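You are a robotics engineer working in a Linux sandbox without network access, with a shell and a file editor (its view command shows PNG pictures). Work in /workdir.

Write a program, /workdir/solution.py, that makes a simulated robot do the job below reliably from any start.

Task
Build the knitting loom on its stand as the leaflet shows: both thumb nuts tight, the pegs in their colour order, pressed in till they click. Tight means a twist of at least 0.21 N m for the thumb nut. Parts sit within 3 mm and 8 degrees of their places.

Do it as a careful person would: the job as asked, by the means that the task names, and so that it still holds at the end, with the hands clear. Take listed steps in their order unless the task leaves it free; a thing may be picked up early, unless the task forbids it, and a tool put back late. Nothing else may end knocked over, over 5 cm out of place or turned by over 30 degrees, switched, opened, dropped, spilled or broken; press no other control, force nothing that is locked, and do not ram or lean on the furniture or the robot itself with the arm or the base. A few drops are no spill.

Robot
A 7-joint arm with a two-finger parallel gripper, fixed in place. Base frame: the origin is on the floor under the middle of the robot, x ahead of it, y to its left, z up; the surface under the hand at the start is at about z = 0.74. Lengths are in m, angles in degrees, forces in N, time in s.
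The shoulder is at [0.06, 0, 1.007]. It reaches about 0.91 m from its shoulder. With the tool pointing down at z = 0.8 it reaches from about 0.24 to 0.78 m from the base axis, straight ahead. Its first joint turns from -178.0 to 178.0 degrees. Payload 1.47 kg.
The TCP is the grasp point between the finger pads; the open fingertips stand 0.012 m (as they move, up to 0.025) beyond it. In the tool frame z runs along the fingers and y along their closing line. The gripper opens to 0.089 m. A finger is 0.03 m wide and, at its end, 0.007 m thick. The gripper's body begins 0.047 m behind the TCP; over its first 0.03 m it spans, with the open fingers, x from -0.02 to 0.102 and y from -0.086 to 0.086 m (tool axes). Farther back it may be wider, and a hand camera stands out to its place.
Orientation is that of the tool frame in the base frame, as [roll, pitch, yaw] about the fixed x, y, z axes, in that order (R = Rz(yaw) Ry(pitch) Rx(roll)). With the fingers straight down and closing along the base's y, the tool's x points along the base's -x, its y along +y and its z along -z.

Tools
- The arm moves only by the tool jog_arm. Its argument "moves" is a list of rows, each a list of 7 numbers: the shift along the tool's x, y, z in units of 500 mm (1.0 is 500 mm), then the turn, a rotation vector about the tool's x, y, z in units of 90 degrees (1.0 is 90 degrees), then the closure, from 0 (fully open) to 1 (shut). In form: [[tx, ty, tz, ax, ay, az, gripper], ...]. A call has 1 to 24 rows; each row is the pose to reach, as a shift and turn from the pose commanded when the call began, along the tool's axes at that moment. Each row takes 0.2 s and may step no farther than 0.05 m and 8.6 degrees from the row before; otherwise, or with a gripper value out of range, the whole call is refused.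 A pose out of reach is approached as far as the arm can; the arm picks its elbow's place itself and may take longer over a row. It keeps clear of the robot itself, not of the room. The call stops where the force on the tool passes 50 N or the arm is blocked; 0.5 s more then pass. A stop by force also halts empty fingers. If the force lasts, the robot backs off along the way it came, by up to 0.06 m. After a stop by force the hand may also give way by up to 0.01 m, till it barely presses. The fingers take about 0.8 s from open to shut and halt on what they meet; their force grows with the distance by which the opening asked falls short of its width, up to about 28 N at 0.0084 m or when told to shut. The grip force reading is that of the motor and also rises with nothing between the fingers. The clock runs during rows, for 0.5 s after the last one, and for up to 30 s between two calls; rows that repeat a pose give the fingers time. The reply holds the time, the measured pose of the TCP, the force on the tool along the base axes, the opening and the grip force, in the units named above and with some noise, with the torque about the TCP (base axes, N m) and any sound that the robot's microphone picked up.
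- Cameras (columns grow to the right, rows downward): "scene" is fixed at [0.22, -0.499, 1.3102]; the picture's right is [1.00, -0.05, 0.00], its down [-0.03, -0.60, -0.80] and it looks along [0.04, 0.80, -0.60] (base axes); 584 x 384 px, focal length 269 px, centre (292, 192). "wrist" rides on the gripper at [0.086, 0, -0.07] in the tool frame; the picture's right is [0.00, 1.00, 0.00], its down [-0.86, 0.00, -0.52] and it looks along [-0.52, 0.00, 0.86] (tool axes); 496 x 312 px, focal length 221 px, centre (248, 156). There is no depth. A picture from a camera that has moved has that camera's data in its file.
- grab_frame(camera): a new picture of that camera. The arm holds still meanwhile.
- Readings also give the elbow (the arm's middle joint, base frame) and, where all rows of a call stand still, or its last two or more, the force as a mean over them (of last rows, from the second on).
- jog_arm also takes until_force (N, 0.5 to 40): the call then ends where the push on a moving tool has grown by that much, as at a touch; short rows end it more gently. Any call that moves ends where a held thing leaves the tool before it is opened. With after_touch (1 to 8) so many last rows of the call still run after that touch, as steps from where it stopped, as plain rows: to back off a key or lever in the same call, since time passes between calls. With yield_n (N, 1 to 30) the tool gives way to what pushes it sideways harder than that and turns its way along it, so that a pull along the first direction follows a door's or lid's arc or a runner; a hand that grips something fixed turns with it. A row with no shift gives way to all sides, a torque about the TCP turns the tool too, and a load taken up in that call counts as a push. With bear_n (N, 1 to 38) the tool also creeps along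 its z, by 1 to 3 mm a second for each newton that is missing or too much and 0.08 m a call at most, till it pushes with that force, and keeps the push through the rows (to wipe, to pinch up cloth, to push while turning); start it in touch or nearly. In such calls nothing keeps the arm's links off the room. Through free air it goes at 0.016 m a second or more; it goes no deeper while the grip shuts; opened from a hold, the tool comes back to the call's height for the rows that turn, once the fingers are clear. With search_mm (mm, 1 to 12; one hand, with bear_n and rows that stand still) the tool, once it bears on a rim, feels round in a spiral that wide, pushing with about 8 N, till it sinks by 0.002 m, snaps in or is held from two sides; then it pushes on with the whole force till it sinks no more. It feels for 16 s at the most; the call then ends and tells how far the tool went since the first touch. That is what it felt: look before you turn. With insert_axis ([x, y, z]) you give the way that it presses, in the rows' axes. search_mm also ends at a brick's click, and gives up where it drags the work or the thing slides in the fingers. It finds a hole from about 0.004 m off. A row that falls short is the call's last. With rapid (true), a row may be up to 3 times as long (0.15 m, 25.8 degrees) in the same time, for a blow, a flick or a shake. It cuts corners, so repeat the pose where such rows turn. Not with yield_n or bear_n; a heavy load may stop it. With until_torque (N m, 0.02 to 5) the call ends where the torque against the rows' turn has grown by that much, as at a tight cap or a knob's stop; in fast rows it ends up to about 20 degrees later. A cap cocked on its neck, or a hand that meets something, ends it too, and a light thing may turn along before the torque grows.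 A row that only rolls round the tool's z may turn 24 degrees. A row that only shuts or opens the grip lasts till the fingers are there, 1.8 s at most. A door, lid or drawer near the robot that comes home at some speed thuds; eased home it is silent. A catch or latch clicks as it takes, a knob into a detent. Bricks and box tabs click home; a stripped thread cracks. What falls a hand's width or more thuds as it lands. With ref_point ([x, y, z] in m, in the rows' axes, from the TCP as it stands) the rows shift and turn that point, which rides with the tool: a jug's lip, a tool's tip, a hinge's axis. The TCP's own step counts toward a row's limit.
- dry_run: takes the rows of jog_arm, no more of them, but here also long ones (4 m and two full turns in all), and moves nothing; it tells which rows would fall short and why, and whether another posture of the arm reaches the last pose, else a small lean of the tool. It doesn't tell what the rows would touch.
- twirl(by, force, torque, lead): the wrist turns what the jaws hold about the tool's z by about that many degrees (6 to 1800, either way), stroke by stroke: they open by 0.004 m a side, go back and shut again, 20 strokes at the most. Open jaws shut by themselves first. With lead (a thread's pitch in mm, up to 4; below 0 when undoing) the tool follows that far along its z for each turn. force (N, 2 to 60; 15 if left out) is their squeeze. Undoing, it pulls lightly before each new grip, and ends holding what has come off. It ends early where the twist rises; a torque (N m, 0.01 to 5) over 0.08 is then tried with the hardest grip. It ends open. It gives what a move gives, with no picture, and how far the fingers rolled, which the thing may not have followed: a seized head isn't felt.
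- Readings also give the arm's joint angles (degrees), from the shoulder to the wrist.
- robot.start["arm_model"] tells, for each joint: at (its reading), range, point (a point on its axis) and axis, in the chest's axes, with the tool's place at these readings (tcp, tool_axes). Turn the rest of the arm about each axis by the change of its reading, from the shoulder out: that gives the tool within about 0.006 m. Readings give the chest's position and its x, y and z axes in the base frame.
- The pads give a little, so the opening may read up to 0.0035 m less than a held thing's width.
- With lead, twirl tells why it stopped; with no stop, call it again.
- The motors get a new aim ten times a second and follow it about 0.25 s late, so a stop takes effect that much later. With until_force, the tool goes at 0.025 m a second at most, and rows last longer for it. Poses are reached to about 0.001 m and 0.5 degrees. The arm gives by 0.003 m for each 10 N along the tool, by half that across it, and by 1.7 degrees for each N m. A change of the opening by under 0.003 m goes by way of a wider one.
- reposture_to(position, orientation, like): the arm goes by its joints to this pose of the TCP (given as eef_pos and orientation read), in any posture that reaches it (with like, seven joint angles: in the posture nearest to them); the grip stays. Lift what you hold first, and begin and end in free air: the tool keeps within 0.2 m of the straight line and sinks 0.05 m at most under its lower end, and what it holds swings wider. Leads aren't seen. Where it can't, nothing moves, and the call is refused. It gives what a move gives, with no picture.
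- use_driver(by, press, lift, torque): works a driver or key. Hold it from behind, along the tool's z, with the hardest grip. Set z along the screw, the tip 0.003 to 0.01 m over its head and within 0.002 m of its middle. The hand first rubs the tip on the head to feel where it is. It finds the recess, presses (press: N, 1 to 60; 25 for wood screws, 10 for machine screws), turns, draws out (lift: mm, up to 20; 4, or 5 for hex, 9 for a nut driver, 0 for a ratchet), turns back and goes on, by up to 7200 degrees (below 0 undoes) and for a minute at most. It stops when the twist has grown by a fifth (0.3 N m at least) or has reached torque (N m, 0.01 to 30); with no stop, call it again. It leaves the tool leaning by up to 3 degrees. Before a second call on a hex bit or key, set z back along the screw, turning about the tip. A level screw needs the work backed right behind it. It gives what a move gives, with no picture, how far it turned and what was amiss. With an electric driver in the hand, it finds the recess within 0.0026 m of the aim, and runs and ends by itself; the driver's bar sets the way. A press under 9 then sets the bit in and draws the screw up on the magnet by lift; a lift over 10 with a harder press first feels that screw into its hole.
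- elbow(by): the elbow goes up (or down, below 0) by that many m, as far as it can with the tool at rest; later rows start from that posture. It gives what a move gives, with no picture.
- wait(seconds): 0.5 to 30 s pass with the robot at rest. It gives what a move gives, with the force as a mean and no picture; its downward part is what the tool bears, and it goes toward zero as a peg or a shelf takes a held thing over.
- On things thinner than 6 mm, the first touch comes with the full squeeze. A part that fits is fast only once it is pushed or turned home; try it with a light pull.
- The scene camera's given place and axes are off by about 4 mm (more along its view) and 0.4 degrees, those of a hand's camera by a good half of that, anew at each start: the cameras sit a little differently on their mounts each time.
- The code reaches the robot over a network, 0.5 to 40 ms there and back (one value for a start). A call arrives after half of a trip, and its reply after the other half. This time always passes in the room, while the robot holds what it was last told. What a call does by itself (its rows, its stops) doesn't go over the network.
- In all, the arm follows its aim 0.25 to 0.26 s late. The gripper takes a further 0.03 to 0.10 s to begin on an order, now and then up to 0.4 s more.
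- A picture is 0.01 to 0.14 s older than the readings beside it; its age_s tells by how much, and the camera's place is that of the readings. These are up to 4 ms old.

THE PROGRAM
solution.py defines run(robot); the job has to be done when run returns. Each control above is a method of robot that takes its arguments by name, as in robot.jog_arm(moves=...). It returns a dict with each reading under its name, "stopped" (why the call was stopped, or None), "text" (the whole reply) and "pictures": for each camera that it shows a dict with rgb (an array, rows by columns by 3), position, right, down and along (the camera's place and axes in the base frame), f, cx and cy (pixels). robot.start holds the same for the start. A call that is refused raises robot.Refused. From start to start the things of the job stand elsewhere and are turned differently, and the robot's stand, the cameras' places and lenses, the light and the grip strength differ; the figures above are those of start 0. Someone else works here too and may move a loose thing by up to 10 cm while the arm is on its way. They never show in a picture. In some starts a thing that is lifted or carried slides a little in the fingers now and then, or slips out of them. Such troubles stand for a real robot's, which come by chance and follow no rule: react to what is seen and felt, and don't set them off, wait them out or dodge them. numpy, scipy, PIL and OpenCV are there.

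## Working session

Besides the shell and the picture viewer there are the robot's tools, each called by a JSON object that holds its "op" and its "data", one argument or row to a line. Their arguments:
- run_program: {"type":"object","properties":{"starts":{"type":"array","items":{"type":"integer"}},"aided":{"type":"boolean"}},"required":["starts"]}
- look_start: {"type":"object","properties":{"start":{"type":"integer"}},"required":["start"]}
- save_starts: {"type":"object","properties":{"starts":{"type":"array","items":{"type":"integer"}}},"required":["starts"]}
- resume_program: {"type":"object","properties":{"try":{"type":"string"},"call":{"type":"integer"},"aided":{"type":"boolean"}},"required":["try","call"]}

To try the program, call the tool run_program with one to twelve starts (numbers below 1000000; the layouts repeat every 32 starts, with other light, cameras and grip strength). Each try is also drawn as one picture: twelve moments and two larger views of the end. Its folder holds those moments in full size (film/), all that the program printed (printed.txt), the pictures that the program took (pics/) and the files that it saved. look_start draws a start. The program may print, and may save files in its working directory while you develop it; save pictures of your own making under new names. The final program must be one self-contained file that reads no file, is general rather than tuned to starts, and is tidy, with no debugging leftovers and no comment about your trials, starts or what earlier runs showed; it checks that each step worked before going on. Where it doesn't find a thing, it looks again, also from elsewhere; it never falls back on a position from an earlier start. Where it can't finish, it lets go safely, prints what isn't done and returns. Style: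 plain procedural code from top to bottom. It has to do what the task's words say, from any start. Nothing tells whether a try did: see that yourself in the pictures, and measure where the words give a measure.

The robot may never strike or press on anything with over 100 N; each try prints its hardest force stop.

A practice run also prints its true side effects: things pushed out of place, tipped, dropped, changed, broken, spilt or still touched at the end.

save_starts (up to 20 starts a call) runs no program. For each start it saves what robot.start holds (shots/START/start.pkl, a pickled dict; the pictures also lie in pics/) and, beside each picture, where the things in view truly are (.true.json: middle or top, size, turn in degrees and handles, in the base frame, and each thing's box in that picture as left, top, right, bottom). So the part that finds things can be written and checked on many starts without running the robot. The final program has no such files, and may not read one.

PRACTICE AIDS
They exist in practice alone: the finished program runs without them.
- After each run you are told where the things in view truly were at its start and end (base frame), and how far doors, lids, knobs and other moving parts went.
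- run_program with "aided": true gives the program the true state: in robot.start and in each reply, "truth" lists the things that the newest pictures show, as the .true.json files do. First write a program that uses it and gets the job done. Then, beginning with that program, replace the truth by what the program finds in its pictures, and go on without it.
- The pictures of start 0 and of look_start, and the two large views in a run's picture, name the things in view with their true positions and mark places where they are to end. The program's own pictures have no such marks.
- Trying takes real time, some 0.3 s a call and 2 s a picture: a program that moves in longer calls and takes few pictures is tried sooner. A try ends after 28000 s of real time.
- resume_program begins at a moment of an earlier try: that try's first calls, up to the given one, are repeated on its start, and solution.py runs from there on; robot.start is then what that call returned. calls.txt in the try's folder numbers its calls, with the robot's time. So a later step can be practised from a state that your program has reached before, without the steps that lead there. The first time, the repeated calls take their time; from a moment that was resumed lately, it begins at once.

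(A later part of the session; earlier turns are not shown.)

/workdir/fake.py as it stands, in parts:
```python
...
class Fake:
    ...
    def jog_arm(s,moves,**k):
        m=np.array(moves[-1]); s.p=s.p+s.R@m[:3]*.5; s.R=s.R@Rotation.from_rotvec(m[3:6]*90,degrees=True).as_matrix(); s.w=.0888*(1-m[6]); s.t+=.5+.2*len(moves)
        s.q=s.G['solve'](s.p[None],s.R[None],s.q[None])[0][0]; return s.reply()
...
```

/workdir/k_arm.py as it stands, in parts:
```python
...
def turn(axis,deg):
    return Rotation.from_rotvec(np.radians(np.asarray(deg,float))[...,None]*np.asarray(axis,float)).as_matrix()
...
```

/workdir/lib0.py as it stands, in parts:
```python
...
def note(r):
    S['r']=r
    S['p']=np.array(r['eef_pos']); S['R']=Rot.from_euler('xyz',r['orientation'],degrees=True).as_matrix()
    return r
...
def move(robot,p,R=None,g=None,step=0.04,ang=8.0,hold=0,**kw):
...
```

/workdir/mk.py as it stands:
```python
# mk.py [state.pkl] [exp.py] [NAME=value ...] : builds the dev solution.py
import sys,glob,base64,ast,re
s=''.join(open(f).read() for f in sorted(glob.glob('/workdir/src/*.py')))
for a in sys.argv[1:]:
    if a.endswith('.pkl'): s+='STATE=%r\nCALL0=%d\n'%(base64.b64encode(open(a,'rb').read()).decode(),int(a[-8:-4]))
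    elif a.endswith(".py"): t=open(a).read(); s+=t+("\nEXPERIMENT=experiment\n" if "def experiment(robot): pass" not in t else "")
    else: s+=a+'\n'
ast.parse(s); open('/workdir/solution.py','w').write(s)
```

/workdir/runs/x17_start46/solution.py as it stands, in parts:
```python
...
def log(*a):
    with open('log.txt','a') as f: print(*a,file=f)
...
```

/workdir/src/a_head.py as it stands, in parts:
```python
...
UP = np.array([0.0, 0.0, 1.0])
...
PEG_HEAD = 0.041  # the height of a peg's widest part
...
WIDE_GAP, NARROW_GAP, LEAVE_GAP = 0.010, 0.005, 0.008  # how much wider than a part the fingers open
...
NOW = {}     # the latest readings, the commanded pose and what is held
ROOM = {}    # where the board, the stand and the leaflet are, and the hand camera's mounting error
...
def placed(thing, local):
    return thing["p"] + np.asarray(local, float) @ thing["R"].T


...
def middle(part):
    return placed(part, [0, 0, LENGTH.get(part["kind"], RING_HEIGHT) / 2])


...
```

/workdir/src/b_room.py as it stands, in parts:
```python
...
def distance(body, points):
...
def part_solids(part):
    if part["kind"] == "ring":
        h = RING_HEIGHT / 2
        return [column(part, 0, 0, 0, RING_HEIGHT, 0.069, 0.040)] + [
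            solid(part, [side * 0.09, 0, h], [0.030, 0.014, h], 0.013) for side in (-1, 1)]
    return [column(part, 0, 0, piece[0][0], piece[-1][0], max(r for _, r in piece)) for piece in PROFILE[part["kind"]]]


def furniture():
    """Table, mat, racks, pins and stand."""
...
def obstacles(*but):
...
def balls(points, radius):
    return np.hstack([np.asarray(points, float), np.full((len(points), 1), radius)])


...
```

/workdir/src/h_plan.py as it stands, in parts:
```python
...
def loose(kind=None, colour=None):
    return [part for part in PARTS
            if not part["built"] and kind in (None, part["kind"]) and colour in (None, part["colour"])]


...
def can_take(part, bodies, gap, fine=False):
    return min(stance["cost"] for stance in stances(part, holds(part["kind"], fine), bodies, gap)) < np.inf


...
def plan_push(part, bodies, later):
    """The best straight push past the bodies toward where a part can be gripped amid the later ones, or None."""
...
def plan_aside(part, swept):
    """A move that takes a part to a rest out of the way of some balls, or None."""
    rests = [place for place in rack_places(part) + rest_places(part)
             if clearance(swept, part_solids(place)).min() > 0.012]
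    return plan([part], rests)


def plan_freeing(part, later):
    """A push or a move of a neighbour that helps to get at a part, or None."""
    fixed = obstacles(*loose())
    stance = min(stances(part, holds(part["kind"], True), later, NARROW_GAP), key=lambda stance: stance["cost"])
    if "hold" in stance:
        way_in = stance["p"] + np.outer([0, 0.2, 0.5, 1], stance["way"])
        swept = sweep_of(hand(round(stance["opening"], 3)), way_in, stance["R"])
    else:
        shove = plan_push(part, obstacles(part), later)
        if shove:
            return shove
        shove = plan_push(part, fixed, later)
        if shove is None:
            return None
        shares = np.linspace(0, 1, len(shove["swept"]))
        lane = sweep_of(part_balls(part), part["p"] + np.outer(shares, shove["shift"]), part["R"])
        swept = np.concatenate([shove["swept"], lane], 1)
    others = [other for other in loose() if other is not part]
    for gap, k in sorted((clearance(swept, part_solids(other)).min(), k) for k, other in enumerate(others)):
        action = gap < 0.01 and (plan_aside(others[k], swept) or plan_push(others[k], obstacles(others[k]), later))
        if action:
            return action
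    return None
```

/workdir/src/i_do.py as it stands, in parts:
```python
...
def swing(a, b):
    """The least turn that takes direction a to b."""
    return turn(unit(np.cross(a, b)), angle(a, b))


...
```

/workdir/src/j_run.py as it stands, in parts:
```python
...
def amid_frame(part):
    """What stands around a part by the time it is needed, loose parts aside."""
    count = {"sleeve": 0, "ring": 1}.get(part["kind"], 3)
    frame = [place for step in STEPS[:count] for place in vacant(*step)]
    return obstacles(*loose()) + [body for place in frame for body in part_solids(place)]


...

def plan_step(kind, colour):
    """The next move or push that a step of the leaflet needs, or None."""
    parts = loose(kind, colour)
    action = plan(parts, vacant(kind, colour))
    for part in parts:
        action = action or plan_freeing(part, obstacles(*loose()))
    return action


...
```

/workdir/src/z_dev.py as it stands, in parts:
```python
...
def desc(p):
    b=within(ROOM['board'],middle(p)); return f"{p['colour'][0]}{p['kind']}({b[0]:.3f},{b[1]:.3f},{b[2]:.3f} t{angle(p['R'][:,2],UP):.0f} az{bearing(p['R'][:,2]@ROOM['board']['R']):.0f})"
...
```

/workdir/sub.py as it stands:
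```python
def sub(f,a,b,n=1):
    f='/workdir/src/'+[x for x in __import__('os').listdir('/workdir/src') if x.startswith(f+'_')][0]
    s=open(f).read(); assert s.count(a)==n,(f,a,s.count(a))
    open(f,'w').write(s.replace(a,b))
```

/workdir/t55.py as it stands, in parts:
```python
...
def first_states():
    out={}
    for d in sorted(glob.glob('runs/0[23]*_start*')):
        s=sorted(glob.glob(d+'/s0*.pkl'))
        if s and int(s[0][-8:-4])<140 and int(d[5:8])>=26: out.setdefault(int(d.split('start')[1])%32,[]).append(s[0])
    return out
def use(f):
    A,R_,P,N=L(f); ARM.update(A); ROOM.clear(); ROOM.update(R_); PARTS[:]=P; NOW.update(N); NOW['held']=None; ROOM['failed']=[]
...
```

```bash
cd /workdir && python3 - <<'E'
from sub import sub
sub('c','''    """Presses lightly straight down, and feels round in a spiral if the held part stands on an edge."""
    height = NOW["p"][2]
    move(robot, NOW["aim"] - 0.006 * UP, step=0.001, until_force=4)
    st("again", None, height - NOW["p"][2]) #dev
    if NOW["p"][2] > height - 0.002:
        note(robot.jog_arm(moves=[[0] * 6 + [NOW["grip"]]] * 3, bear_n=6, search_mm=3,
                           insert_axis=(-UP @ NOW["aim axes"]).tolist()))
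''','''    """Presses lightly straight down, and feels round in a spiral if the held part still stands on an edge.

    A press may end just as a part slips onto its rod; a spiral would then drag the stand, so it presses again."""
    height = NOW["p"][2]
    for force in [4] if NOW["held"]["part"]["kind"] == "peg" else [4, 6, 4]:
        move(robot, NOW["aim"] - 0.006 * UP, step=0.001, until_force=force)
        st("again", None, height - NOW["p"][2]) #dev
        if NOW["p"][2] < height - 0.002:
            return
    note(robot.jog_arm(moves=[[0] * 6 + [NOW["grip"]]] * 3, bear_n=6, search_mm=3,
                       insert_axis=(-UP @ NOW["aim axes"]).tolist()))
''')
sub('i','''        held.update(p=fitted["p"], R=fitted["R"])
''','''        held.update(p=fitted["p"], R=fitted["R"])
    elif good and part["kind"] == "peg" and abs(fitted["p"][1] - part["p"][1]) > 0.0019:
        # A peg pinched at its head may swing toward a finger. That much is clear even without a known depth.
        head, pin = placed(part, PEG_HEAD * UP), part["p"] + (fitted["p"] - part["p"]) * [0, 0.75, 0]
        R = swing(part["R"][:, 2], head - pin) @ part["R"]
        held.update(p=head - PEG_HEAD * R[:, 2], R=R)
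        log("SKEW") #dev
''')
sub('j','''def plan_clearing():
''','''def crowded(part, later):
    """Whether a peg beside the stand would be hard to get at amid the other pegs, or if the stand shifts a little."""
    stand = furniture()[4]
    if part["kind"] != "peg" or distance(stand, middle(part)[None])[0] > 0.042:
        return False
    wider = dict(stand, half=stand["half"] + [0.01, 0.01, 0])
    others = [body for other in loose("peg") if other is not part for body in part_solids(other)]
    return not can_take(part, [*later, wider, *others], WIDE_GAP)


def plan_clearing():
''')
sub('j','''        later = amid_frame(part)
        on_stand = distance(stand, middle(part)[None] * [1, 1, 0] + stand["p"][2] * UP)[0] < 0
        if not on_stand and (part.get("free") is part["p"] or can_take(part, later, WIDE_GAP)
                             or can_take(part, later, NARROW_GAP, True)):
            part["free"] = part["p"]
            continue
        action = (plan_aside(part, balls([stand["p"]], 0.01)[None])
                  or plan_freeing(part, obstacles(*loose()) if on_stand else later))
        if action:
''','''        if part.get("free") is part["p"]:
            continue
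        later = amid_frame(part)
        on_stand = distance(stand, middle(part)[None] * [1, 1, 0] + stand["p"][2] * UP)[0] < 0
        trapped = on_stand or not (can_take(part, later, WIDE_GAP) or can_take(part, later, NARROW_GAP, True))
        if not trapped and not crowded(part, later):
            part["free"] = part["p"]
            continue
        action = plan_aside(part, balls([stand["p"]], 0.01)[None])
        if action is None and trapped:
            action = plan_freeing(part, obstacles(*loose()) if on_stand else later)
        if action:
''')
E
cat > t58.py <<'E'
exec(open('t55.py').read().split("\nif __name__")[0])
S=first_states()
for n in map(int,sys.argv[1:]):
    use(S[n][-1]); out=[]
    for p in loose(): p.pop('free',None)
    for rnd in range(2):
      for p in loose('peg'):
        later=amid_frame(p)
        if crowded(p,later):
            trapped=not(can_take(p,later,WIDE_GAP) or can_take(p,later,NARROW_GAP,True))
            if trapped:
                if rnd==0: out.append(desc(p)+' trapped')
                continue
            t0=time.time(); m=plan_aside(p,balls([ROOM['stand']['p']],0.01)[None])
            out.append(desc(p)+(f" lean {m['take']['hold']['lean']} gap {(m['take']['opening']-m['take']['hold']['span'])*1000:.0f} cost {m['cost']:.0f} -> {desc(m['goal'])}" if m else ' no move')+f' {time.time()-t0:.0f}s')
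            if m: p.update({k:m['goal'][k] for k in('p','R','entry')})
    if out: print(n,'\n   '.join(out),flush=True)
E
export OMP_NUM_THREADS=1; (timeout 550 python3 t58.py $(seq 0 15) > tmp/a.txt 2>&1 & timeout 550 python3 t58.py $(seq 16 31) > tmp/b.txt 2>&1; wait); cat tmp/a.txt tmp/b.txt
```

```text
0 ypeg(0.157,0.097,0.016 r0.69 t88 az-75) lean 90 gap 10 cost 193 -> ypeg(-0.220,0.090,0.016 r0.59 t90 az7) 4s
1 ypeg(0.160,0.055,0.016 r0.58 t89 az12) lean 90 gap 5 cost 188 -> ypeg(-0.180,-0.050,0.016 r0.49 t90 az-74) 4s
2 tpeg(0.165,0.056,0.016 r0.58 t82 az176) lean -135 gap 10 cost 163 -> tpeg(-0.200,0.090,0.016 r0.53 t90 az100) 4s
4 tpeg(0.154,-0.009,0.016 r0.47 t89 az115) trapped
9 ppeg(0.150,-0.011,0.016 r0.53 t86 az109) lean -135 gap 5 cost 213 -> ppeg(0.040,-0.090,0.016 r0.45 t90 az-154) 4s
12 ppeg(-0.151,0.048,0.016 r0.58 t86 az77) lean 90 gap 10 cost 175 -> ppeg(-0.160,-0.070,0.016 r0.49 t90 az-173) 4s
17 tpeg(0.167,0.010,0.016 r0.62 t87 az139) trapped
19 tpeg(0.163,0.034,0.016 r0.63 t89 az98) lean 90 gap 5 cost 213 -> tpeg(-0.200,0.010,0.016 r0.63 t90 az153) 3s
21 ypeg(0.167,0.003,0.016 r0.57 t88 az-126) trapped
24 tpeg(0.156,0.086,0.016 r0.63 t84 az-113) trapped
31 ppeg(0.163,0.035,0.016 r0.63 t86 az-93) no move 1s
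   tpeg(0.159,0.073,0.016 r0.65 t86 az-175) no move 1s
   ypeg(0.166,-0.003,0.016 r0.55 t88 az44) no move 1s
   ppeg(0.163,0.035,0.016 r0.63 t86 az-93) no move 1s
   tpeg(0.159,0.073,0.016 r0.65 t86 az-175) no move 1s
   ypeg(0.166,-0.003,0.016 r0.55 t88 az44) no move 1s
```

```bash
cd /workdir && python3 - <<'E'
import re
from sub import sub
s=open('src/j_run.py').read()
old=s[s.index('def plan_clearing():'):s.index('def plan_step(')]
sub('j',old,'''def plan_clearing():
    """A move that must be made before the frame goes up: off the stand, or out of a corner. None if there is none."""
    stand, cornered, shove = furniture()[3], [], None
    for part in [part for part in loose() if part.get("free") is not part["p"]]:
        later = amid_frame(part)
        on_stand = distance(stand, middle(part)[None] * [1, 1, 0] + stand["p"][2] * UP)[0] < 0
        if not (on_stand or crowded(part, later)) and (can_take(part, later, WIDE_GAP)
                                                       or can_take(part, later, NARROW_GAP, True)):
            part["free"] = part["p"]
            continue
        action = plan_aside(part, balls([stand["p"]], 0.01)[None])
        if action:
            return action
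        cornered.append((part, obstacles(*loose()) if on_stand else later))
    for part, later in cornered:
        action = plan_freeing(part, later)
        if action and "take" in action:
            return action
        shove = shove or action
    return shove


''')
sub('h','''        action = gap < 0.01 and (plan_aside(others[k], swept) or plan_push(others[k], obstacles(others[k]), later))
''','''        bodies = obstacles(others[k])
        action = gap < 0.01 and (plan_aside(others[k], swept) or plan_push(others[k], bodies, bodies)
                                 or plan_push(others[k], bodies, later))
''')
E
cat > t59.py <<'E'
exec(open('t55.py').read().split("\nif __name__")[0])
S=first_states()
for a in sys.argv[1:]:
    n,idx,seed=map(int,a.split(':')); rng=np.random.default_rng(seed)
    use(S[n][idx]); print('==',a,S[n][idx])
    for p in loose():
        p.pop('free',None)
        if seed: c=middle(p); p['R']=turn(UP,rng.normal(0,1.0))@p['R']; p['p']=p['p']+c-middle(p)+np.r_[rng.normal(0,.0005,2),0]
    for k in range(8):
        t0=time.time(); m=plan_clearing()
        if m is None: print('   done',f'{time.time()-t0:.0f}s',[desc(p) for p in loose() if p.get('free') is not p['p']],flush=True); break
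        p=m['part']
        if 'shift' in m:
            print('   PUSH',desc(p),(m['shift']@ROOM['board']['R']*1000).round(),f'{time.time()-t0:.0f}s',flush=True); p.update(p=m['after']['p'],R=m['after']['R']); ROOM['failed'].append((m['p'],m['R']))
        else:
            print('   MOVE',desc(p),f"lean {m['take']['hold']['lean']} gap {(m['take']['opening']-m['take']['hold']['span'])*1000:.0f} -> {desc(m['goal'])}",f'{time.time()-t0:.0f}s',flush=True); p.update({k:m['goal'][k] for k in('p','R','entry')})
E
export OMP_NUM_THREADS=1; (timeout 560 python3 t59.py 31:-1:0 31:-1:1 31:-1:2 2:-1:1 2:-1:2 2:0:3 > tmp/a.txt 2>&1 & timeout 560 python3 t59.py 31:0:0 31:0:3 31:0:4 1:-1:0 21:-1:0 > tmp/b.txt 2>&1; wait); cat tmp/a.txt tmp/b.txt
```

```text
== 31:-1:0 runs/039_start351/s0057.pkl
   MOVE ynut(0.213,0.008,0.016 r0.60 t0 az-53) lean -30 gap 5 -> ynut(-0.200,-0.070,0.016 r0.52 t0 az0) 79s
   MOVE ypeg(0.166,-0.003,0.016 r0.55 t88 az44) lean 90 gap 5 -> ypeg(0.000,-0.090,0.016 r0.46 t90 az180) 7s
   MOVE ppeg(0.163,0.035,0.016 r0.63 t86 az-93) lean 30 gap 5 -> ppeg(0.182,-0.075,0.035 r0.51 t0 az0) 3s
   MOVE tpeg(0.159,0.073,0.016 r0.65 t86 az-175) lean 120 gap 10 -> tpeg(-0.140,-0.050,0.016 r0.54 t90 az-74) 3s
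   done 1s []
== 31:-1:1 runs/039_start351/s0057.pkl
   PUSH tpeg(0.159,0.073,0.016 r0.65 t86 az-175) [-0. 15.  0.] 72s
   MOVE tpeg(0.159,0.078,0.016 r0.65 t86 az168) lean 120 gap 5 -> tpeg(-0.200,-0.070,0.016 r0.54 t90 az-67) 5s
   PUSH ypeg(0.166,-0.002,0.016 r0.55 t88 az46) [-18. -18.   0.] 10s
   MOVE ppeg(0.163,0.036,0.016 r0.63 t86 az-94) lean 30 gap 5 -> ppeg(0.230,-0.075,0.035 r0.53 t0 az0) 3s
   MOVE ypeg(0.152,-0.016,0.016 r0.53 t88 az46) lean 90 gap 10 -> ypeg(0.000,-0.090,0.016 r0.46 t90 az-0) 5s
   done 0s []
== 31:-1:2 runs/039_start351/s0057.pkl
   MOVE ynut(0.213,0.009,0.016 r0.60 t0 az-55) lean -30 gap 5 -> ynut(-0.200,-0.070,0.016 r0.52 t0 az0) 46s
   MOVE ypeg(0.166,-0.002,0.016 r0.55 t88 az44) lean 90 gap 5 -> ypeg(0.000,-0.090,0.016 r0.46 t90 az180) 5s
   MOVE ppeg(0.163,0.036,0.016 r0.63 t86 az-96) lean 30 gap 5 -> ppeg(0.182,-0.075,0.035 r0.51 t0 az0) 2s
   MOVE tpeg(0.159,0.073,0.016 r0.65 t86 az-175) lean 120 gap 10 -> tpeg(-0.140,-0.050,0.016 r0.54 t90 az-74) 3s
   done 1s []
== 2:-1:1 runs/039_start322/s0072.pkl
   MOVE tpeg(0.165,0.056,0.016 r0.58 t82 az176) lean -135 gap 10 -> tpeg(-0.200,0.090,0.016 r0.53 t90 az100) 6s
   done 3s []
== 2:-1:2 runs/039_start322/s0072.pkl
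   MOVE tpeg(0.165,0.056,0.016 r0.58 t82 az176) lean -135 gap 10 -> tpeg(-0.200,0.090,0.016 r0.53 t90 az100) 5s
   done 2s []
== 2:0:3 runs/035_start194/s0055.pkl
   MOVE tpeg(0.166,0.056,0.016 r0.58 t84 az177) lean -135 gap 10 -> tpeg(-0.200,0.090,0.016 r0.53 t90 az100) 4s
   done 3s []
== 31:0:0 runs/029_start191/s0057.pkl
   MOVE ynut(0.213,0.007,0.016 r0.60 t0 az-57) lean -30 gap 5 -> ynut(-0.200,-0.070,0.016 r0.52 t0 az0) 63s
   MOVE ypeg(0.166,-0.002,0.016 r0.55 t89 az44) lean 90 gap 5 -> ypeg(0.000,-0.090,0.016 r0.46 t90 az180) 5s
   MOVE ppeg(0.163,0.035,0.016 r0.63 t88 az-94) lean 30 gap 5 -> ppeg(0.182,-0.075,0.035 r0.51 t0 az0) 3s
   MOVE tpeg(0.159,0.073,0.016 r0.65 t86 az-175) lean 120 gap 10 -> tpeg(-0.140,-0.050,0.016 r0.54 t90 az-74) 3s
   done 0s []
== 31:0:3 runs/029_start191/s0057.pkl
   MOVE ynut(0.213,0.008,0.016 r0.60 t0 az-57) lean -30 gap 5 -> ynut(-0.200,-0.070,0.016 r0.52 t0 az0) 56s
   MOVE ypeg(0.166,-0.003,0.016 r0.55 t89 az43) lean 90 gap 5 -> ypeg(0.000,-0.090,0.016 r0.46 t90 az180) 7s
   MOVE ppeg(0.163,0.035,0.016 r0.63 t88 az-94) lean 30 gap 5 -> ppeg(0.182,-0.075,0.035 r0.51 t0 az0) 3s
   MOVE tpeg(0.159,0.073,0.016 r0.65 t86 az-173) lean 120 gap 10 -> tpeg(-0.140,-0.050,0.016 r0.54 t90 az-74) 3s
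   done 0s []
== 31:0:4 runs/029_start191/s0057.pkl
   MOVE ynut(0.213,0.008,0.016 r0.60 t0 az-56) lean -30 gap 5 -> ynut(-0.200,-0.070,0.016 r0.52 t0 az0) 41s
   MOVE ypeg(0.166,-0.003,0.016 r0.55 t89 az43) lean 90 gap 5 -> ypeg(0.000,-0.090,0.016 r0.46 t90 az180) 7s
   MOVE ppeg(0.162,0.035,0.016 r0.63 t88 az-93) lean 30 gap 5 -> ppeg(0.182,-0.075,0.035 r0.51 t0 az0) 3s
   MOVE tpeg(0.159,0.073,0.016 r0.65 t86 az-176) lean 120 gap 10 -> tpeg(-0.140,-0.050,0.016 r0.54 t90 az-74) 3s
   done 0s []
== 1:-1:0 runs/037_start257/s0069.pkl
   MOVE ypeg(0.160,0.055,0.016 r0.58 t89 az12) lean 90 gap 5 -> ypeg(-0.180,-0.050,0.016 r0.49 t90 az-74) 8s
   PUSH tpeg(0.269,0.067,0.016 r0.63 t89 az19) [33.  0.  0.] 9s
   PUSH ypeg(0.245,0.014,0.016 r0.61 t85 az-164) [33.  0.  0.] 4s
   done 0s []
== 21:-1:0 runs/039_start341/s0057.pkl
   PUSH ppeg(0.246,0.058,0.017 r0.64 t87 az164) [43. -0.  0.] 21s
   PUSH ypeg(0.167,0.003,0.016 r0.57 t88 az-126) [ -0. -31.   0.] 15s
   done 0s []
```

```bash
cd /workdir && python3 final.py tmp/final_check.py | grep -v shadows; python3 mk.py MAXREAL=7000 MAXTROUBLE=10; tail -5 solution.py | cut -c1-200
```

```text
2203 lines
def limits(troubles):
    if time.time()-T0>MAXREAL: raise GiveUp('dev time limit')
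    if troubles>MAXTROUBLE: raise GiveUp('dev trouble limit')
MAXREAL=7000
MAXTROUBLE=10
```

{"op": "run_program", "data": {
  "starts": [2012,2015,2018,2048,2049,2057,2060,2067,2052,2065,2072,2079],
  "aided": true
}}

```text
start 2012: the program ran to its end; ended at 1418 s after 813 calls; force stops 0; side effects: none; picture: runs/042_start2012/film.png
truly, at the start (base frame, m): loom ring middle [0.202, 0.51, 0.756], turned -83.0 degrees; wooden sleeve middle [0.459, 0.226, 0.776], turned 50.0 degrees; wooden sleeve middle [0.605, -0.048, 0.767], turned -50.0 degrees; thumb nut middle [0.264, 0.332, 0.756], turned 174.0 degrees; thumb nut middle [0.418, 0.122, 0.747], turned -127.0 degrees; teal loom peg middle [0.367, 0.318, 0.755], turned 170.0 degrees; pink loom peg middle [0.703, 0.112, 0.763], turned 53.0 degrees; teal loom peg middle [0.666, 0.192, 0.755], turned 40.0 degrees; yellow loom peg middle [0.782, 0.256, 0.763], turned 95.0 degrees; pink loom peg middle [0.481, 0.116, 0.755], turned -144.0 degrees; teal loom peg middle [0.488, 0.035, 0.763], turned 82.0 degrees; yellow loom peg middle [0.718, 0.224, 0.755], turned -151.0 degrees; pink loom peg middle [0.692, 0.047, 0.763], turned -78.0 degrees; teal loom peg middle [0.692, 0.093, 0.746], turned 167.0 degrees; yellow loom peg middle [0.767, 0.226, 0.763], turned -167.0 degrees
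truly, at the end (base frame, m): loom ring middle [0.49, 0.353, 0.829], turned 135.0 degrees; wooden sleeve middle [0.415, 0.428, 0.794], turned -7.0 degrees; thumb nut middle [0.563, 0.279, 0.843], turned 116.0 degrees; thumb nut middle [0.416, 0.428, 0.843], turned -152.0 degrees; pink loom peg middle [0.518, 0.401, 0.848], turned -157.0 degrees; teal loom peg middle [0.545, 0.353, 0.849], turned 16.0 degrees; yellow loom peg middle [0.517, 0.305, 0.848], turned 117.0 degrees; pink loom peg middle [0.538, 0.325, 0.849], turned 67.0 degrees; teal loom peg middle [0.49, 0.408, 0.848], turned -30.0 degrees; yellow loom peg middle [0.463, 0.401, 0.848], turned -174.0 degrees; pink loom peg middle [0.462, 0.306, 0.848], turned -134.0 degrees; teal loom peg middle [0.435, 0.353, 0.849], turned 156.0 degrees; yellow loom peg middle [0.538, 0.38, 0.848], turned -9.0 degrees; pink loom peg middle [0.442, 0.381, 0.849], turned -33.0 degrees; teal loom peg middle [0.49, 0.298, 0.848], turned 85.0 degrees; yellow loom peg middle [0.442, 0.326, 0.848], turned -152.0 degrees
Mishap: the arm was stopped on its way
The loom is built.

start 2015: the program ran to its end; ended at 1341 s after 737 calls; force stops 0; side effects: none; picture: runs/042_start2015/film.png
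truly, at the start (base frame, m): loom ring middle [0.266, 0.654, 0.755], turned 134.0 degrees; wooden sleeve middle [0.342, 0.398, 0.776], turned 149.0 degrees; wooden sleeve middle [0.353, 0.265, 0.767], turned -35.0 degrees; thumb nut middle [0.488, 0.17, 0.756], turned 121.0 degrees; thumb nut middle [0.605, 0.243, 0.756], turned 68.0 degrees; pink loom peg middle [0.613, 0.08, 0.763], turned -67.0 degrees; teal loom peg middle [0.614, 0.328, 0.755], turned -131.0 degrees; yellow loom peg middle [0.387, 0.187, 0.763], turned -109.0 degrees; teal loom peg middle [0.536, 0.153, 0.755], turned -93.0 degrees; yellow loom peg middle [0.565, 0.27, 0.755], turned 88.0 degrees; pink loom peg middle [0.458, 0.276, 0.755], turned -109.0 degrees; teal loom peg middle [0.585, 0.096, 0.754], turned 3.0 degrees; yellow loom peg middle [0.653, 0.372, 0.755], turned 6.0 degrees; pink loom peg middle [0.59, 0.299, 0.755], turned -48.0 degrees; teal loom peg middle [0.743, 0.224, 0.763], turned -71.0 degrees
truly, at the end (base frame, m): loom ring middle [0.486, 0.422, 0.829], turned 135.0 degrees; thumb nut middle [0.411, 0.496, 0.843], turned 145.0 degrees; thumb nut middle [0.561, 0.349, 0.843], turned 27.0 degrees; pink loom peg middle [0.439, 0.45, 0.849], turned -36.0 degrees; teal loom peg middle [0.487, 0.368, 0.848], turned -90.0 degrees; yellow loom peg middle [0.515, 0.375, 0.849], turned -109.0 degrees; pink loom peg middle [0.514, 0.47, 0.848], turned 141.0 degrees; teal loom peg middle [0.486, 0.477, 0.848], turned 46.0 degrees; yellow loom peg middle [0.439, 0.395, 0.848], turned 124.0 degrees; pink loom peg middle [0.534, 0.395, 0.849], turned 135.0 degrees; teal loom peg middle [0.541, 0.423, 0.848], turned 31.0 degrees; yellow loom peg middle [0.534, 0.45, 0.848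], turned 15.0 degrees; pink loom peg middle [0.459, 0.375, 0.848], turned -44.0 degrees; teal loom peg middle [0.431, 0.422, 0.848], turned -10.0 degrees; yellow loom peg middle [0.459, 0.47, 0.849], turned -132.0 degrees; loom stand middle [0.486, 0.422, 0.801], turned -45.0 degrees
The loom is built.

start 2018: the program ran to its end; ended at 1217 s after 633 calls; force stops 0; side effects: none; picture: runs/042_start2018/film.png
truly, at the start (base frame, m): loom ring middle [0.231, 0.429, 0.756], turned 146.0 degrees; wooden sleeve middle [0.458, 0.118, 0.776], turned 100.0 degrees; wooden sleeve middle [0.475, 0.03, 0.776], turned -122.0 degrees; thumb nut middle [0.34, 0.107, 0.747], turned -9.0 degrees; thumb nut middle [0.247, 0.201, 0.747], turned -23.0 degrees; pink loom peg middle [0.395, 0.207, 0.755], turned 86.0 degrees; teal loom peg middle [0.745, 0.034, 0.746], turned 134.0 degrees; yellow loom peg middle [0.391, 0.057, 0.763], turned -136.0 degrees; pink loom peg middle [0.626, -0.078, 0.763], turned -99.0 degrees; teal loom peg middle [0.606, 0.17, 0.755], turned 39.0 degrees; yellow loom peg middle [0.672, 0.266, 0.763], turned -14.0 degrees; pink loom peg middle [0.649, -0.017, 0.763], turned 172.0 degrees; teal loom peg middle [0.58, 0.05, 0.755], turned 40.0 degrees; yellow loom peg middle [0.613, 0.322, 0.763], turned -78.0 degrees; pink loom peg middle [0.687, 0.198, 0.755], turned 56.0 degrees; teal loom peg middle [0.763, 0.204, 0.763], turned -114.0 degrees
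truly, at the end (base frame, m): loom ring middle [0.492, 0.275, 0.829], turned 134.0 degrees; wooden sleeve middle [0.419, 0.351, 0.794], turned 128.0 degrees; wooden sleeve middle [0.564, 0.199, 0.794], turned -99.0 degrees; thumb nut middle [0.42, 0.351, 0.843], turned -5.0 degrees; thumb nut middle [0.564, 0.198, 0.843], turned -81.0 degrees; pink loom peg middle [0.521, 0.322, 0.849], turned 120.0 degrees; teal loom peg middle [0.493, 0.33, 0.848], turned -11.0 degrees; yellow loom peg middle [0.443, 0.249, 0.848], turned -32.0 degrees; pink loom peg middle [0.463, 0.228, 0.848], turned -70.0 degrees; teal loom peg middle [0.49, 0.22, 0.848], turned 117.0 degrees; yellow loom peg middle [0.541, 0.301, 0.848], turned -59.0 degrees; pink loom peg middle [0.539, 0.246, 0.848], turned -156.0 degrees; teal loom peg middle [0.547, 0.273, 0.848], turned 24.0 degrees; yellow loom peg middle [0.466, 0.323, 0.849], turned -24.0 degrees; pink loom peg middle [0.445, 0.303, 0.848], turned 12.0 degrees; teal loom peg middle [0.437, 0.276, 0.849], turned -84.0 degrees
The loom is built.

start 2048: the program ran to its end; ended at 1336 s after 733 calls; force stops 0; side effects: none; picture: runs/042_start2048/film.png
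truly, at the start (base frame, m): loom ring middle [0.272, 0.433, 0.756], turned -85.0 degrees; wooden sleeve middle [0.336, 0.201, 0.767], turned 173.0 degrees; wooden sleeve middle [0.587, -0.051, 0.767], turned 71.0 degrees; thumb nut middle [0.387, 0.13, 0.747], turned -67.0 degrees; thumb nut middle [0.426, 0.1, 0.747], turned -153.0 degrees; pink loom peg middle [0.841, 0.2, 0.763], turned -122.0 degrees; teal loom peg middle [0.682, -0.079, 0.763], turned 102.0 degrees; yellow loom peg middle [0.625, -0.006, 0.755], turned 58.0 degrees; pink loom peg middle [0.512, 0.018, 0.763], turned 52.0 degrees; teal loom peg middle [0.755, 0.056, 0.755], turned 123.0 degrees; yellow loom peg middle [0.7, 0.205, 0.755], turned -30.0 degrees; pink loom peg middle [0.454, 0.147, 0.755], turned 139.0 degrees; teal loom peg middle [0.877, 0.113, 0.763], turned -17.0 degrees; yellow loom peg middle [0.477, 0.041, 0.763], turned 146.0 degrees; pink loom peg middle [0.566, 0.107, 0.755], turned -100.0 degrees; teal loom peg middle [0.719, 0.261, 0.763], turned -42.0 degrees
truly, at the end (base frame, m): loom ring middle [0.559, 0.282, 0.829], turned 135.0 degrees; wooden sleeve middle [0.632, 0.207, 0.794], turned 127.0 degrees; wooden sleeve middle [0.484, 0.355, 0.794], turned 113.0 degrees; thumb nut middle [0.484, 0.356, 0.843], turned -47.0 degrees; thumb nut middle [0.633, 0.207, 0.843], turned 169.0 degrees; pink loom peg middle [0.607, 0.254, 0.849], turned -104.0 degrees; teal loom peg middle [0.504, 0.281, 0.848], turned -167.0 degrees; yellow loom peg middle [0.607, 0.309, 0.848], turned -150.0 degrees; pink loom peg middle [0.587, 0.329, 0.849], turned 82.0 degrees; teal loom peg middle [0.559, 0.227, 0.848], turned 124.0 degrees; yellow loom peg middle [0.587, 0.234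, 0.848], turned -154.0 degrees; pink loom peg middle [0.512, 0.309, 0.848], turned -1.0 degrees; teal loom peg middle [0.559, 0.337, 0.849], turned 0.0 degrees; yellow loom peg middle [0.532, 0.329, 0.849], turned 177.0 degrees; pink loom peg middle [0.532, 0.234, 0.848], turned -139.0 degrees; teal loom peg middle [0.614, 0.282, 0.849], turned 17.0 degrees
Mishap: the peg isn't in the grip
Mishap: the peg isn't in the grip
Mishap: the peg isn't in the grip
The loom is built.

start 2049: the program ran to its end; ended at 1365 s after 755 calls; force stops 0; side effects: none; picture: runs/042_start2049/film.png
truly, at the start (base frame, m): loom ring middle [0.264, 0.551, 0.756], turned 150.0 degrees; wooden sleeve middle [0.474, 0.105, 0.776], turned -89.0 degrees; wooden sleeve middle [0.678, 0.112, 0.776], turned -21.0 degrees; thumb nut middle [0.308, 0.296, 0.756], turned 180.0 degrees; thumb nut middle [0.387, 0.272, 0.756], turned 61.0 degrees; pink loom peg middle [0.752, 0.192, 0.755], turned 70.0 degrees; teal loom peg middle [0.39, 0.171, 0.763], turned 178.0 degrees; yellow loom peg middle [0.633, 0.155, 0.755], turned -121.0 degrees; pink loom peg middle [0.33, 0.229, 0.763], turned -87.0 degrees; teal loom peg middle [0.75, 0.131, 0.763], turned 161.0 degrees; yellow loom peg middle [0.601, 0.244, 0.755], turned 57.0 degrees; pink loom peg middle [0.513, 0.084, 0.755], turned -21.0 degrees; teal loom peg middle [0.709, 0.093, 0.763], turned -120.0 degrees; yellow loom peg middle [0.512, 0.004, 0.763], turned -126.0 degrees; pink loom peg middle [0.459, 0.064, 0.763], turned 57.0 degrees; teal loom peg middle [0.687, 0.176, 0.755], turned 63.0 degrees
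truly, at the end (base frame, m): loom ring middle [0.488, 0.35, 0.829], turned 134.0 degrees; wooden sleeve middle [0.561, 0.275, 0.794], turned -84.0 degrees; wooden sleeve middle [0.415, 0.425, 0.794], turned 23.0 degrees; thumb nut middle [0.561, 0.274, 0.843], turned 116.0 degrees; thumb nut middle [0.415, 0.425, 0.843], turned 10.0 degrees; pink loom peg middle [0.46, 0.303, 0.848], turned 39.0 degrees; teal loom peg middle [0.488, 0.295, 0.849], turned 134.0 degrees; yellow loom peg middle [0.536, 0.377, 0.848], turned 43.0 degrees; pink loom peg middle [0.536, 0.322, 0.848], turned -102.0 degrees; teal loom peg middle [0.543, 0.35, 0.849], turned -137.0 degrees; yellow loom peg middle [0.441, 0.323, 0.849], turned 121.0 degrees; pink loom peg middle [0.516, 0.397, 0.849], turned 135.0 degrees; teal loom peg middle [0.433, 0.351, 0.849], turned -59.0 degrees; yellow loom peg middle [0.516, 0.302, 0.849], turned -97.0 degrees; pink loom peg middle [0.441, 0.378, 0.849], turned 88.0 degrees; teal loom peg middle [0.489, 0.405, 0.849], turned 29.0 degrees
The loom is built.

start 2057: the program ran to its end; ended at 1047 s after 538 calls; force stops 0; side effects: none; picture: runs/042_start2057/film.png
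truly, at the start (base frame, m): loom ring middle [0.283, 0.527, 0.755], turned 43.0 degrees; wooden sleeve middle [0.296, 0.367, 0.776], turned -121.0 degrees; wooden sleeve middle [0.805, 0.088, 0.767], turned -101.0 degrees; thumb nut middle [0.341, 0.207, 0.747], turned -59.0 degrees; thumb nut middle [0.391, 0.258, 0.756], turned 162.0 degrees; pink loom peg middle [0.583, 0.168, 0.755], turned -15.0 degrees; teal loom peg middle [0.47, 0.086, 0.763], turned -134.0 degrees; yellow loom peg middle [0.477, 0.039, 0.763], turned -152.0 degrees; pink loom peg middle [0.374, 0.165, 0.763], turned -33.0 degrees; yellow loom peg middle [0.504, -0.002, 0.763], turned 111.0 degrees; pink loom peg middle [0.687, 0.296, 0.763], turned -18.0 degrees; yellow loom peg middle [0.56, -0.003, 0.763], turned -108.0 degrees; pink loom peg middle [0.629, -0.027, 0.763], turned -92.0 degrees; teal loom peg middle [0.667, -0.043, 0.763], turned -47.0 degrees; yellow loom peg middle [0.753, 0.254, 0.763], turned -3.0 degrees
truly, at the end (base frame, m): loom ring middle [0.522, 0.317, 0.829], turned -45.0 degrees; wooden sleeve middle [0.448, 0.391, 0.794], turned -136.0 degrees; thumb nut middle [0.597, 0.242, 0.843], turned -108.0 degrees; thumb nut middle [0.448, 0.391, 0.843], turned 110.0 degrees; pink loom peg middle [0.55, 0.365, 0.849], turned 17.0 degrees; teal loom peg middle [0.467, 0.317, 0.849], turned -75.0 degrees; yellow loom peg middle [0.475, 0.289, 0.848], turned -34.0 degrees; pink loom peg middle [0.475, 0.344, 0.849], turned -17.0 degrees; teal loom peg middle [0.522, 0.372, 0.849], turned -68.0 degrees; yellow loom peg middle [0.551, 0.27, 0.849], turned 140.0 degrees; pink loom peg middle [0.495, 0.269, 0.849], turned 10.0 degrees; teal loom peg middle [0.523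, 0.262, 0.849], turned 102.0 degrees; yellow loom peg middle [0.495, 0.365, 0.849], turned -77.0 degrees; pink loom peg middle [0.57, 0.29, 0.848], turned -63.0 degrees; teal loom peg middle [0.577, 0.317, 0.848], turned 28.0 degrees; yellow loom peg middle [0.57, 0.345, 0.848], turned 100.0 degrees
The loom is built.

start 2060: the program ran to its end; ended at 1584 s after 868 calls; force stops 0; side effects: none; picture: runs/042_start2060/film.png
truly, at the start (base frame, m): loom ring middle [0.308, 0.493, 0.756], turned 32.0 degrees; wooden sleeve middle [0.703, 0.354, 0.767], turned 104.0 degrees; wooden sleeve middle [0.85, 0.133, 0.767], turned -48.0 degrees; thumb nut middle [0.492, 0.249, 0.756], turned -171.0 degrees; thumb nut middle [0.562, 0.125, 0.756], turned 177.0 degrees; pink loom peg middle [0.652, 0.008, 0.755], turned 33.0 degrees; teal loom peg middle [0.731, 0.282, 0.755], turned 171.0 degrees; yellow loom peg middle [0.499, 0.199, 0.755], turned 113.0 degrees; pink loom peg middle [0.317, 0.263, 0.746], turned -134.0 degrees; teal loom peg middle [0.593, 0.04, 0.763], turned -151.0 degrees; yellow loom peg middle [0.703, 0.227, 0.755], turned 30.0 degrees; pink loom peg middle [0.447, 0.459, 0.755], turned 122.0 degrees; teal loom peg middle [0.516, 0.17, 0.755], turned 36.0 degrees; yellow loom peg middle [0.762, 0.157, 0.755], turned 38.0 degrees; pink loom peg middle [0.661, 0.395, 0.763], turned 124.0 degrees; teal loom peg middle [0.411, 0.193, 0.763], turned 1.0 degrees
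truly, at the end (base frame, m): loom ring middle [0.557, 0.354, 0.829], turned 135.0 degrees; wooden sleeve middle [0.483, 0.427, 0.794], turned 112.0 degrees; thumb nut middle [0.632, 0.28, 0.843], turned 132.0 degrees; thumb nut middle [0.483, 0.428, 0.843], turned 178.0 degrees; pink loom peg middle [0.53, 0.307, 0.848], turned 146.0 degrees; teal loom peg middle [0.557, 0.409, 0.848], turned -44.0 degrees; yellow loom peg middle [0.53, 0.402, 0.848], turned 32.0 degrees; pink loom peg middle [0.51, 0.382, 0.849], turned 137.0 degrees; teal loom peg middle [0.612, 0.354, 0.848], turned -76.0 degrees; yellow loom peg middle [0.51, 0.327, 0.848], turned 122.0 degrees; pink loom peg middle [0.585, 0.402, 0.849], turned 176.0 degrees; teal loom peg middle [0.557, 0.299, 0.848], turned -121.0 degrees; yellow loom peg middle [0.605, 0.382, 0.848], turned 23.0 degrees; pink loom peg middle [0.605, 0.327, 0.849], turned 125.0 degrees; teal loom peg middle [0.502, 0.354, 0.848], turned 46.0 degrees; yellow loom peg middle [0.585, 0.307, 0.849], turned -42.0 degrees
Mishap: the nut isn't in the grip
Mishap: a part is no longer where it was
The loom is built.

start 2067: the program ran to its end; ended at 1384 s after 731 calls; force stops 0; side effects: none; picture: runs/042_start2067/film.png
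truly, at the start (base frame, m): loom ring middle [0.24, 0.647, 0.754], turned -73.0 degrees; wooden sleeve middle [0.513, 0.296, 0.776], turned -55.0 degrees; wooden sleeve middle [0.352, 0.482, 0.776], turned 62.0 degrees; thumb nut middle [0.288, 0.395, 0.747], turned 51.0 degrees; thumb nut middle [0.583, 0.166, 0.756], turned 50.0 degrees; pink loom peg middle [0.791, 0.322, 0.763], turned -28.0 degrees; teal loom peg middle [0.408, 0.38, 0.755], turned -151.0 degrees; yellow loom peg middle [0.815, 0.257, 0.763], turned -90.0 degrees; pink loom peg middle [0.532, 0.267, 0.755], turned 32.0 degrees; yellow loom peg middle [0.816, 0.355, 0.746], turned 112.0 degrees; pink loom peg middle [0.721, 0.187, 0.763], turned 174.0 degrees; teal loom peg middle [0.516, 0.199, 0.755], turned 149.0 degrees; yellow loom peg middle [0.381, 0.315, 0.746], turned 48.0 degrees; pink loom peg middle [0.779, 0.267, 0.763], turned -45.0 degrees; teal loom peg middle [0.409, 0.236, 0.763], turned 30.0 degrees; yellow loom peg middle [0.59, 0.1, 0.763], turned 127.0 degrees
truly, at the end (base frame, m): loom ring middle [0.524, 0.46, 0.829], turned 135.0 degrees; wooden sleeve middle [0.449, 0.534, 0.794], turned -6.0 degrees; wooden sleeve middle [0.598, 0.386, 0.794], turned 32.0 degrees; thumb nut middle [0.449, 0.534, 0.843], turned 41.0 degrees; thumb nut middle [0.597, 0.385, 0.843], turned 10.0 degrees; pink loom peg middle [0.571, 0.432, 0.849], turned -12.0 degrees; teal loom peg middle [0.523, 0.405, 0.848], turned -119.0 degrees; yellow loom peg middle [0.476, 0.432, 0.849], turned -74.0 degrees; pink loom peg middle [0.476, 0.487, 0.849], turned -108.0 degrees; teal loom peg middle [0.579, 0.46, 0.849], turned 46.0 degrees; yellow loom peg middle [0.496, 0.507, 0.848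], turned 174.0 degrees; pink loom peg middle [0.496, 0.412, 0.848], turned -157.0 degrees; teal loom peg middle [0.524, 0.515, 0.848], turned 57.0 degrees; yellow loom peg middle [0.572, 0.487, 0.848], turned 163.0 degrees; pink loom peg middle [0.551, 0.507, 0.848], turned -30.0 degrees; teal loom peg middle [0.469, 0.46, 0.849], turned 75.0 degrees
Mishap: the ring isn't in the grip
Mishap: a part is no longer where it was
The loom is built.

start 2052: the program ran to its end; ended at 1288 s after 716 calls; force stops 0; side effects: none; picture: runs/042_start2052/film.png
truly, at the start (base frame, m): loom ring middle [0.204, 0.468, 0.756], turned -118.0 degrees; wooden sleeve middle [0.246, 0.207, 0.767], turned 21.0 degrees; wooden sleeve middle [0.655, 0.015, 0.767], turned -109.0 degrees; thumb nut middle [0.393, 0.137, 0.756], turned 15.0 degrees; thumb nut middle [0.339, 0.165, 0.756], turned -127.0 degrees; pink loom peg middle [0.713, 0.233, 0.763], turned -120.0 degrees; teal loom peg middle [0.614, 0.089, 0.762], turned 155.0 degrees; yellow loom peg middle [0.462, 0.155, 0.755], turned 78.0 degrees; pink loom peg middle [0.725, 0.063, 0.763], turned -34.0 degrees; teal loom peg middle [0.517, 0.167, 0.755], turned 160.0 degrees; yellow loom peg middle [0.43, 0.099, 0.755], turned 94.0 degrees; pink loom peg middle [0.326, 0.273, 0.755], turned 1.0 degrees; teal loom peg middle [0.688, 0.25, 0.763], turned 68.0 degrees; yellow loom peg middle [0.28, 0.257, 0.755], turned 113.0 degrees; pink loom peg middle [0.36, 0.22, 0.755], turned 20.0 degrees; teal loom peg middle [0.624, -0.033, 0.763], turned -23.0 degrees
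truly, at the end (base frame, m): loom ring middle [0.449, 0.314, 0.829], turned 135.0 degrees; thumb nut middle [0.522, 0.239, 0.843], turned -19.0 degrees; thumb nut middle [0.374, 0.389, 0.843], turned -136.0 degrees; pink loom peg middle [0.496, 0.286, 0.848], turned -60.0 degrees; teal loom peg middle [0.448, 0.259, 0.848], turned 140.0 degrees; yellow loom peg middle [0.422, 0.362, 0.848], turned 30.0 degrees; teal loom peg middle [0.449, 0.369, 0.848], turned -31.0 degrees; yellow loom peg middle [0.476, 0.266, 0.848], turned -152.0 degrees; pink loom peg middle [0.477, 0.361, 0.849], turned -16.0 degrees; teal loom peg middle [0.394, 0.314, 0.848], turned 113.0 degrees; yellow loom peg middle [0.497, 0.341, 0.848], turned -60.0 degrees; pink loom peg middle [0.421, 0.266, 0.848], turned -47.0 degrees; teal loom peg middle [0.504, 0.313, 0.848], turned 51.0 degrees; loom stand middle [0.448, 0.314, 0.801], turned -45.0 degrees; loom project board middle [0.416, 0.281, 0.751], turned -45.0 degrees; loom leaflet middle [0.595, 0.503, 0.873], turned -47.0 degrees
Mishap: the peg doesn't take hold in its hole
The loom is built.

start 2065: the program ran to its end; ended at 1229 s after 629 calls; force stops 0; side effects: none; picture: runs/042_start2065/film.png
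truly, at the start (base frame, m): loom ring middle [0.334, 0.564, 0.756], turned -125.0 degrees; wooden sleeve middle [0.371, 0.302, 0.776], turned -128.0 degrees; wooden sleeve middle [0.293, 0.31, 0.767], turned 56.0 degrees; thumb nut middle [0.455, 0.163, 0.747], turned 102.0 degrees; thumb nut middle [0.566, 0.081, 0.756], turned 29.0 degrees; pink loom peg middle [0.832, 0.24, 0.763], turned 107.0 degrees; teal loom peg middle [0.646, 0.207, 0.755], turned -177.0 degrees; yellow loom peg middle [0.776, 0.247, 0.755], turned -137.0 degrees; pink loom peg middle [0.321, 0.26, 0.763], turned 2.0 degrees; teal loom peg middle [0.567, 0.014, 0.763], turned -46.0 degrees; yellow loom peg middle [0.423, 0.245, 0.755], turned -82.0 degrees; pink loom peg middle [0.531, 0.151, 0.755], turned 33.0 degrees; teal loom peg middle [0.723, 0.066, 0.763], turned 76.0 degrees; yellow loom peg middle [0.493, 0.129, 0.763], turned 92.0 degrees; pink loom peg middle [0.628, 0.034, 0.755], turned 113.0 degrees; teal loom peg middle [0.757, 0.049, 0.763], turned 42.0 degrees
truly, at the end (base frame, m): loom ring middle [0.557, 0.354, 0.829], turned 135.0 degrees; thumb nut middle [0.483, 0.427, 0.843], turned 78.0 degrees; thumb nut middle [0.631, 0.279, 0.843], turned 29.0 degrees; pink loom peg middle [0.53, 0.306, 0.849], turned 122.0 degrees; teal loom peg middle [0.612, 0.354, 0.848], turned 121.0 degrees; yellow loom peg middle [0.605, 0.382, 0.848], turned -30.0 degrees; pink loom peg middle [0.605, 0.327, 0.849], turned -15.0 degrees; teal loom peg middle [0.558, 0.299, 0.849], turned -62.0 degrees; yellow loom peg middle [0.51, 0.327, 0.848], turned 119.0 degrees; pink loom peg middle [0.585, 0.401, 0.848], turned 43.0 degrees; teal loom peg middle [0.502, 0.354, 0.849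], turned 151.0 degrees; yellow loom peg middle [0.585, 0.307, 0.849], turned 107.0 degrees; pink loom peg middle [0.51, 0.381, 0.849], turned 133.0 degrees; teal loom peg middle [0.557, 0.409, 0.848], turned 42.0 degrees; yellow loom peg middle [0.53, 0.402, 0.848], turned -45.0 degrees; loom stand middle [0.557, 0.353, 0.801], turned -45.0 degrees
The loom is built.

start 2072: the program ran to its end; ended at 1237 s after 693 calls; force stops 0; side effects: none; picture: runs/042_start2072/film.png
truly, at the start (base frame, m): loom ring middle [0.245, 0.574, 0.756], turned 138.0 degrees; wooden sleeve middle [0.248, 0.293, 0.767], turned -71.0 degrees; wooden sleeve middle [0.516, 0.057, 0.776], turned 49.0 degrees; thumb nut middle [0.298, 0.224, 0.747], turned 69.0 degrees; thumb nut middle [0.326, 0.289, 0.756], turned -15.0 degrees; pink loom peg middle [0.379, 0.185, 0.763], turned 55.0 degrees; teal loom peg middle [0.585, 0.304, 0.755], turned -69.0 degrees; yellow loom peg middle [0.586, 0.201, 0.762], turned 16.0 degrees; pink loom peg middle [0.402, 0.273, 0.755], turned 29.0 degrees; teal loom peg middle [0.72, 0.23, 0.755], turned -158.0 degrees; yellow loom peg middle [0.612, 0.056, 0.763], turned 79.0 degrees; pink loom peg middle [0.424, 0.095, 0.763], turned -65.0 degrees; teal loom peg middle [0.767, 0.201, 0.763], turned 131.0 degrees; yellow loom peg middle [0.564, 0.035, 0.763], turned 123.0 degrees; pink loom peg middle [0.725, 0.303, 0.763], turned -18.0 degrees; teal loom peg middle [0.658, 0.139, 0.763], turned -92.0 degrees
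truly, at the end (base frame, m): loom ring middle [0.452, 0.387, 0.829], turned 135.0 degrees; wooden sleeve middle [0.376, 0.462, 0.794], turned -70.0 degrees; wooden sleeve middle [0.526, 0.314, 0.794], turned 82.0 degrees; thumb nut middle [0.526, 0.314, 0.843], turned 28.0 degrees; thumb nut middle [0.377, 0.461, 0.843], turned -33.0 degrees; pink loom peg middle [0.425, 0.339, 0.848], turned 71.0 degrees; teal loom peg middle [0.452, 0.332, 0.848], turned 5.0 degrees; yellow loom peg middle [0.5, 0.415, 0.848], turned 95.0 degrees; pink loom peg middle [0.5, 0.36, 0.848], turned 2.0 degrees; teal loom peg middle [0.507, 0.388, 0.848], turned 32.0 degrees; yellow loom peg middle [0.424, 0.435, 0.848], turned 109.0 degrees; pink loom peg middle [0.404, 0.414, 0.848], turned -6.0 degrees; teal loom peg middle [0.452, 0.443, 0.849], turned 146.0 degrees; yellow loom peg middle [0.48, 0.34, 0.848], turned 154.0 degrees; pink loom peg middle [0.479, 0.435, 0.848], turned -5.0 degrees; teal loom peg middle [0.397, 0.387, 0.849], turned -31.0 degrees
Mishap: a part is no longer where it was
Mishap: the nut isn't in the grip
The loom is built.

start 2079: the program ran to its end; ended at 1317 s after 702 calls; force stops 0; side effects: none; picture: runs/042_start2079/film.png
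truly, at the start (base frame, m): loom ring middle [0.266, 0.654, 0.755], turned 134.0 degrees; wooden sleeve middle [0.342, 0.398, 0.776], turned 149.0 degrees; wooden sleeve middle [0.353, 0.265, 0.767], turned -35.0 degrees; thumb nut middle [0.488, 0.17, 0.756], turned 121.0 degrees; thumb nut middle [0.605, 0.243, 0.756], turned 68.0 degrees; pink loom peg middle [0.613, 0.08, 0.763], turned -67.0 degrees; teal loom peg middle [0.614, 0.328, 0.755], turned -131.0 degrees; yellow loom peg middle [0.387, 0.187, 0.763], turned -109.0 degrees; pink loom peg middle [0.623, 0.445, 0.763], turned 80.0 degrees; teal loom peg middle [0.536, 0.153, 0.755], turned -93.0 degrees; yellow loom peg middle [0.565, 0.27, 0.755], turned 88.0 degrees; pink loom peg middle [0.458, 0.276, 0.755], turned -109.0 degrees; teal loom peg middle [0.585, 0.096, 0.754], turned 3.0 degrees; yellow loom peg middle [0.653, 0.372, 0.755], turned 6.0 degrees; pink loom peg middle [0.59, 0.299, 0.755], turned -48.0 degrees; teal loom peg middle [0.743, 0.224, 0.763], turned -71.0 degrees
truly, at the end (base frame, m): loom ring middle [0.487, 0.424, 0.829], turned 135.0 degrees; wooden sleeve middle [0.413, 0.497, 0.794], turned 149.0 degrees; thumb nut middle [0.413, 0.497, 0.843], turned 153.0 degrees; thumb nut middle [0.562, 0.35, 0.843], turned 163.0 degrees; pink loom peg middle [0.44, 0.451, 0.848], turned -37.0 degrees; teal loom peg middle [0.488, 0.369, 0.848], turned -90.0 degrees; yellow loom peg middle [0.516, 0.376, 0.849], turned -109.0 degrees; pink loom peg middle [0.515, 0.471, 0.849], turned 140.0 degrees; teal loom peg middle [0.542, 0.424, 0.848], turned 30.0 degrees; yellow loom peg middle [0.44, 0.396, 0.849], turned 137.0 degrees; pink loom peg middle [0.535, 0.397, 0.849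], turned 135.0 degrees; teal loom peg middle [0.487, 0.479, 0.848], turned 45.0 degrees; yellow loom peg middle [0.535, 0.452, 0.848], turned 14.0 degrees; pink loom peg middle [0.46, 0.376, 0.848], turned -46.0 degrees; teal loom peg middle [0.432, 0.423, 0.848], turned -11.0 degrees; yellow loom peg middle [0.46, 0.471, 0.849], turned -131.0 degrees
Mishap: the ring isn't in the grip
The loom is built.
```

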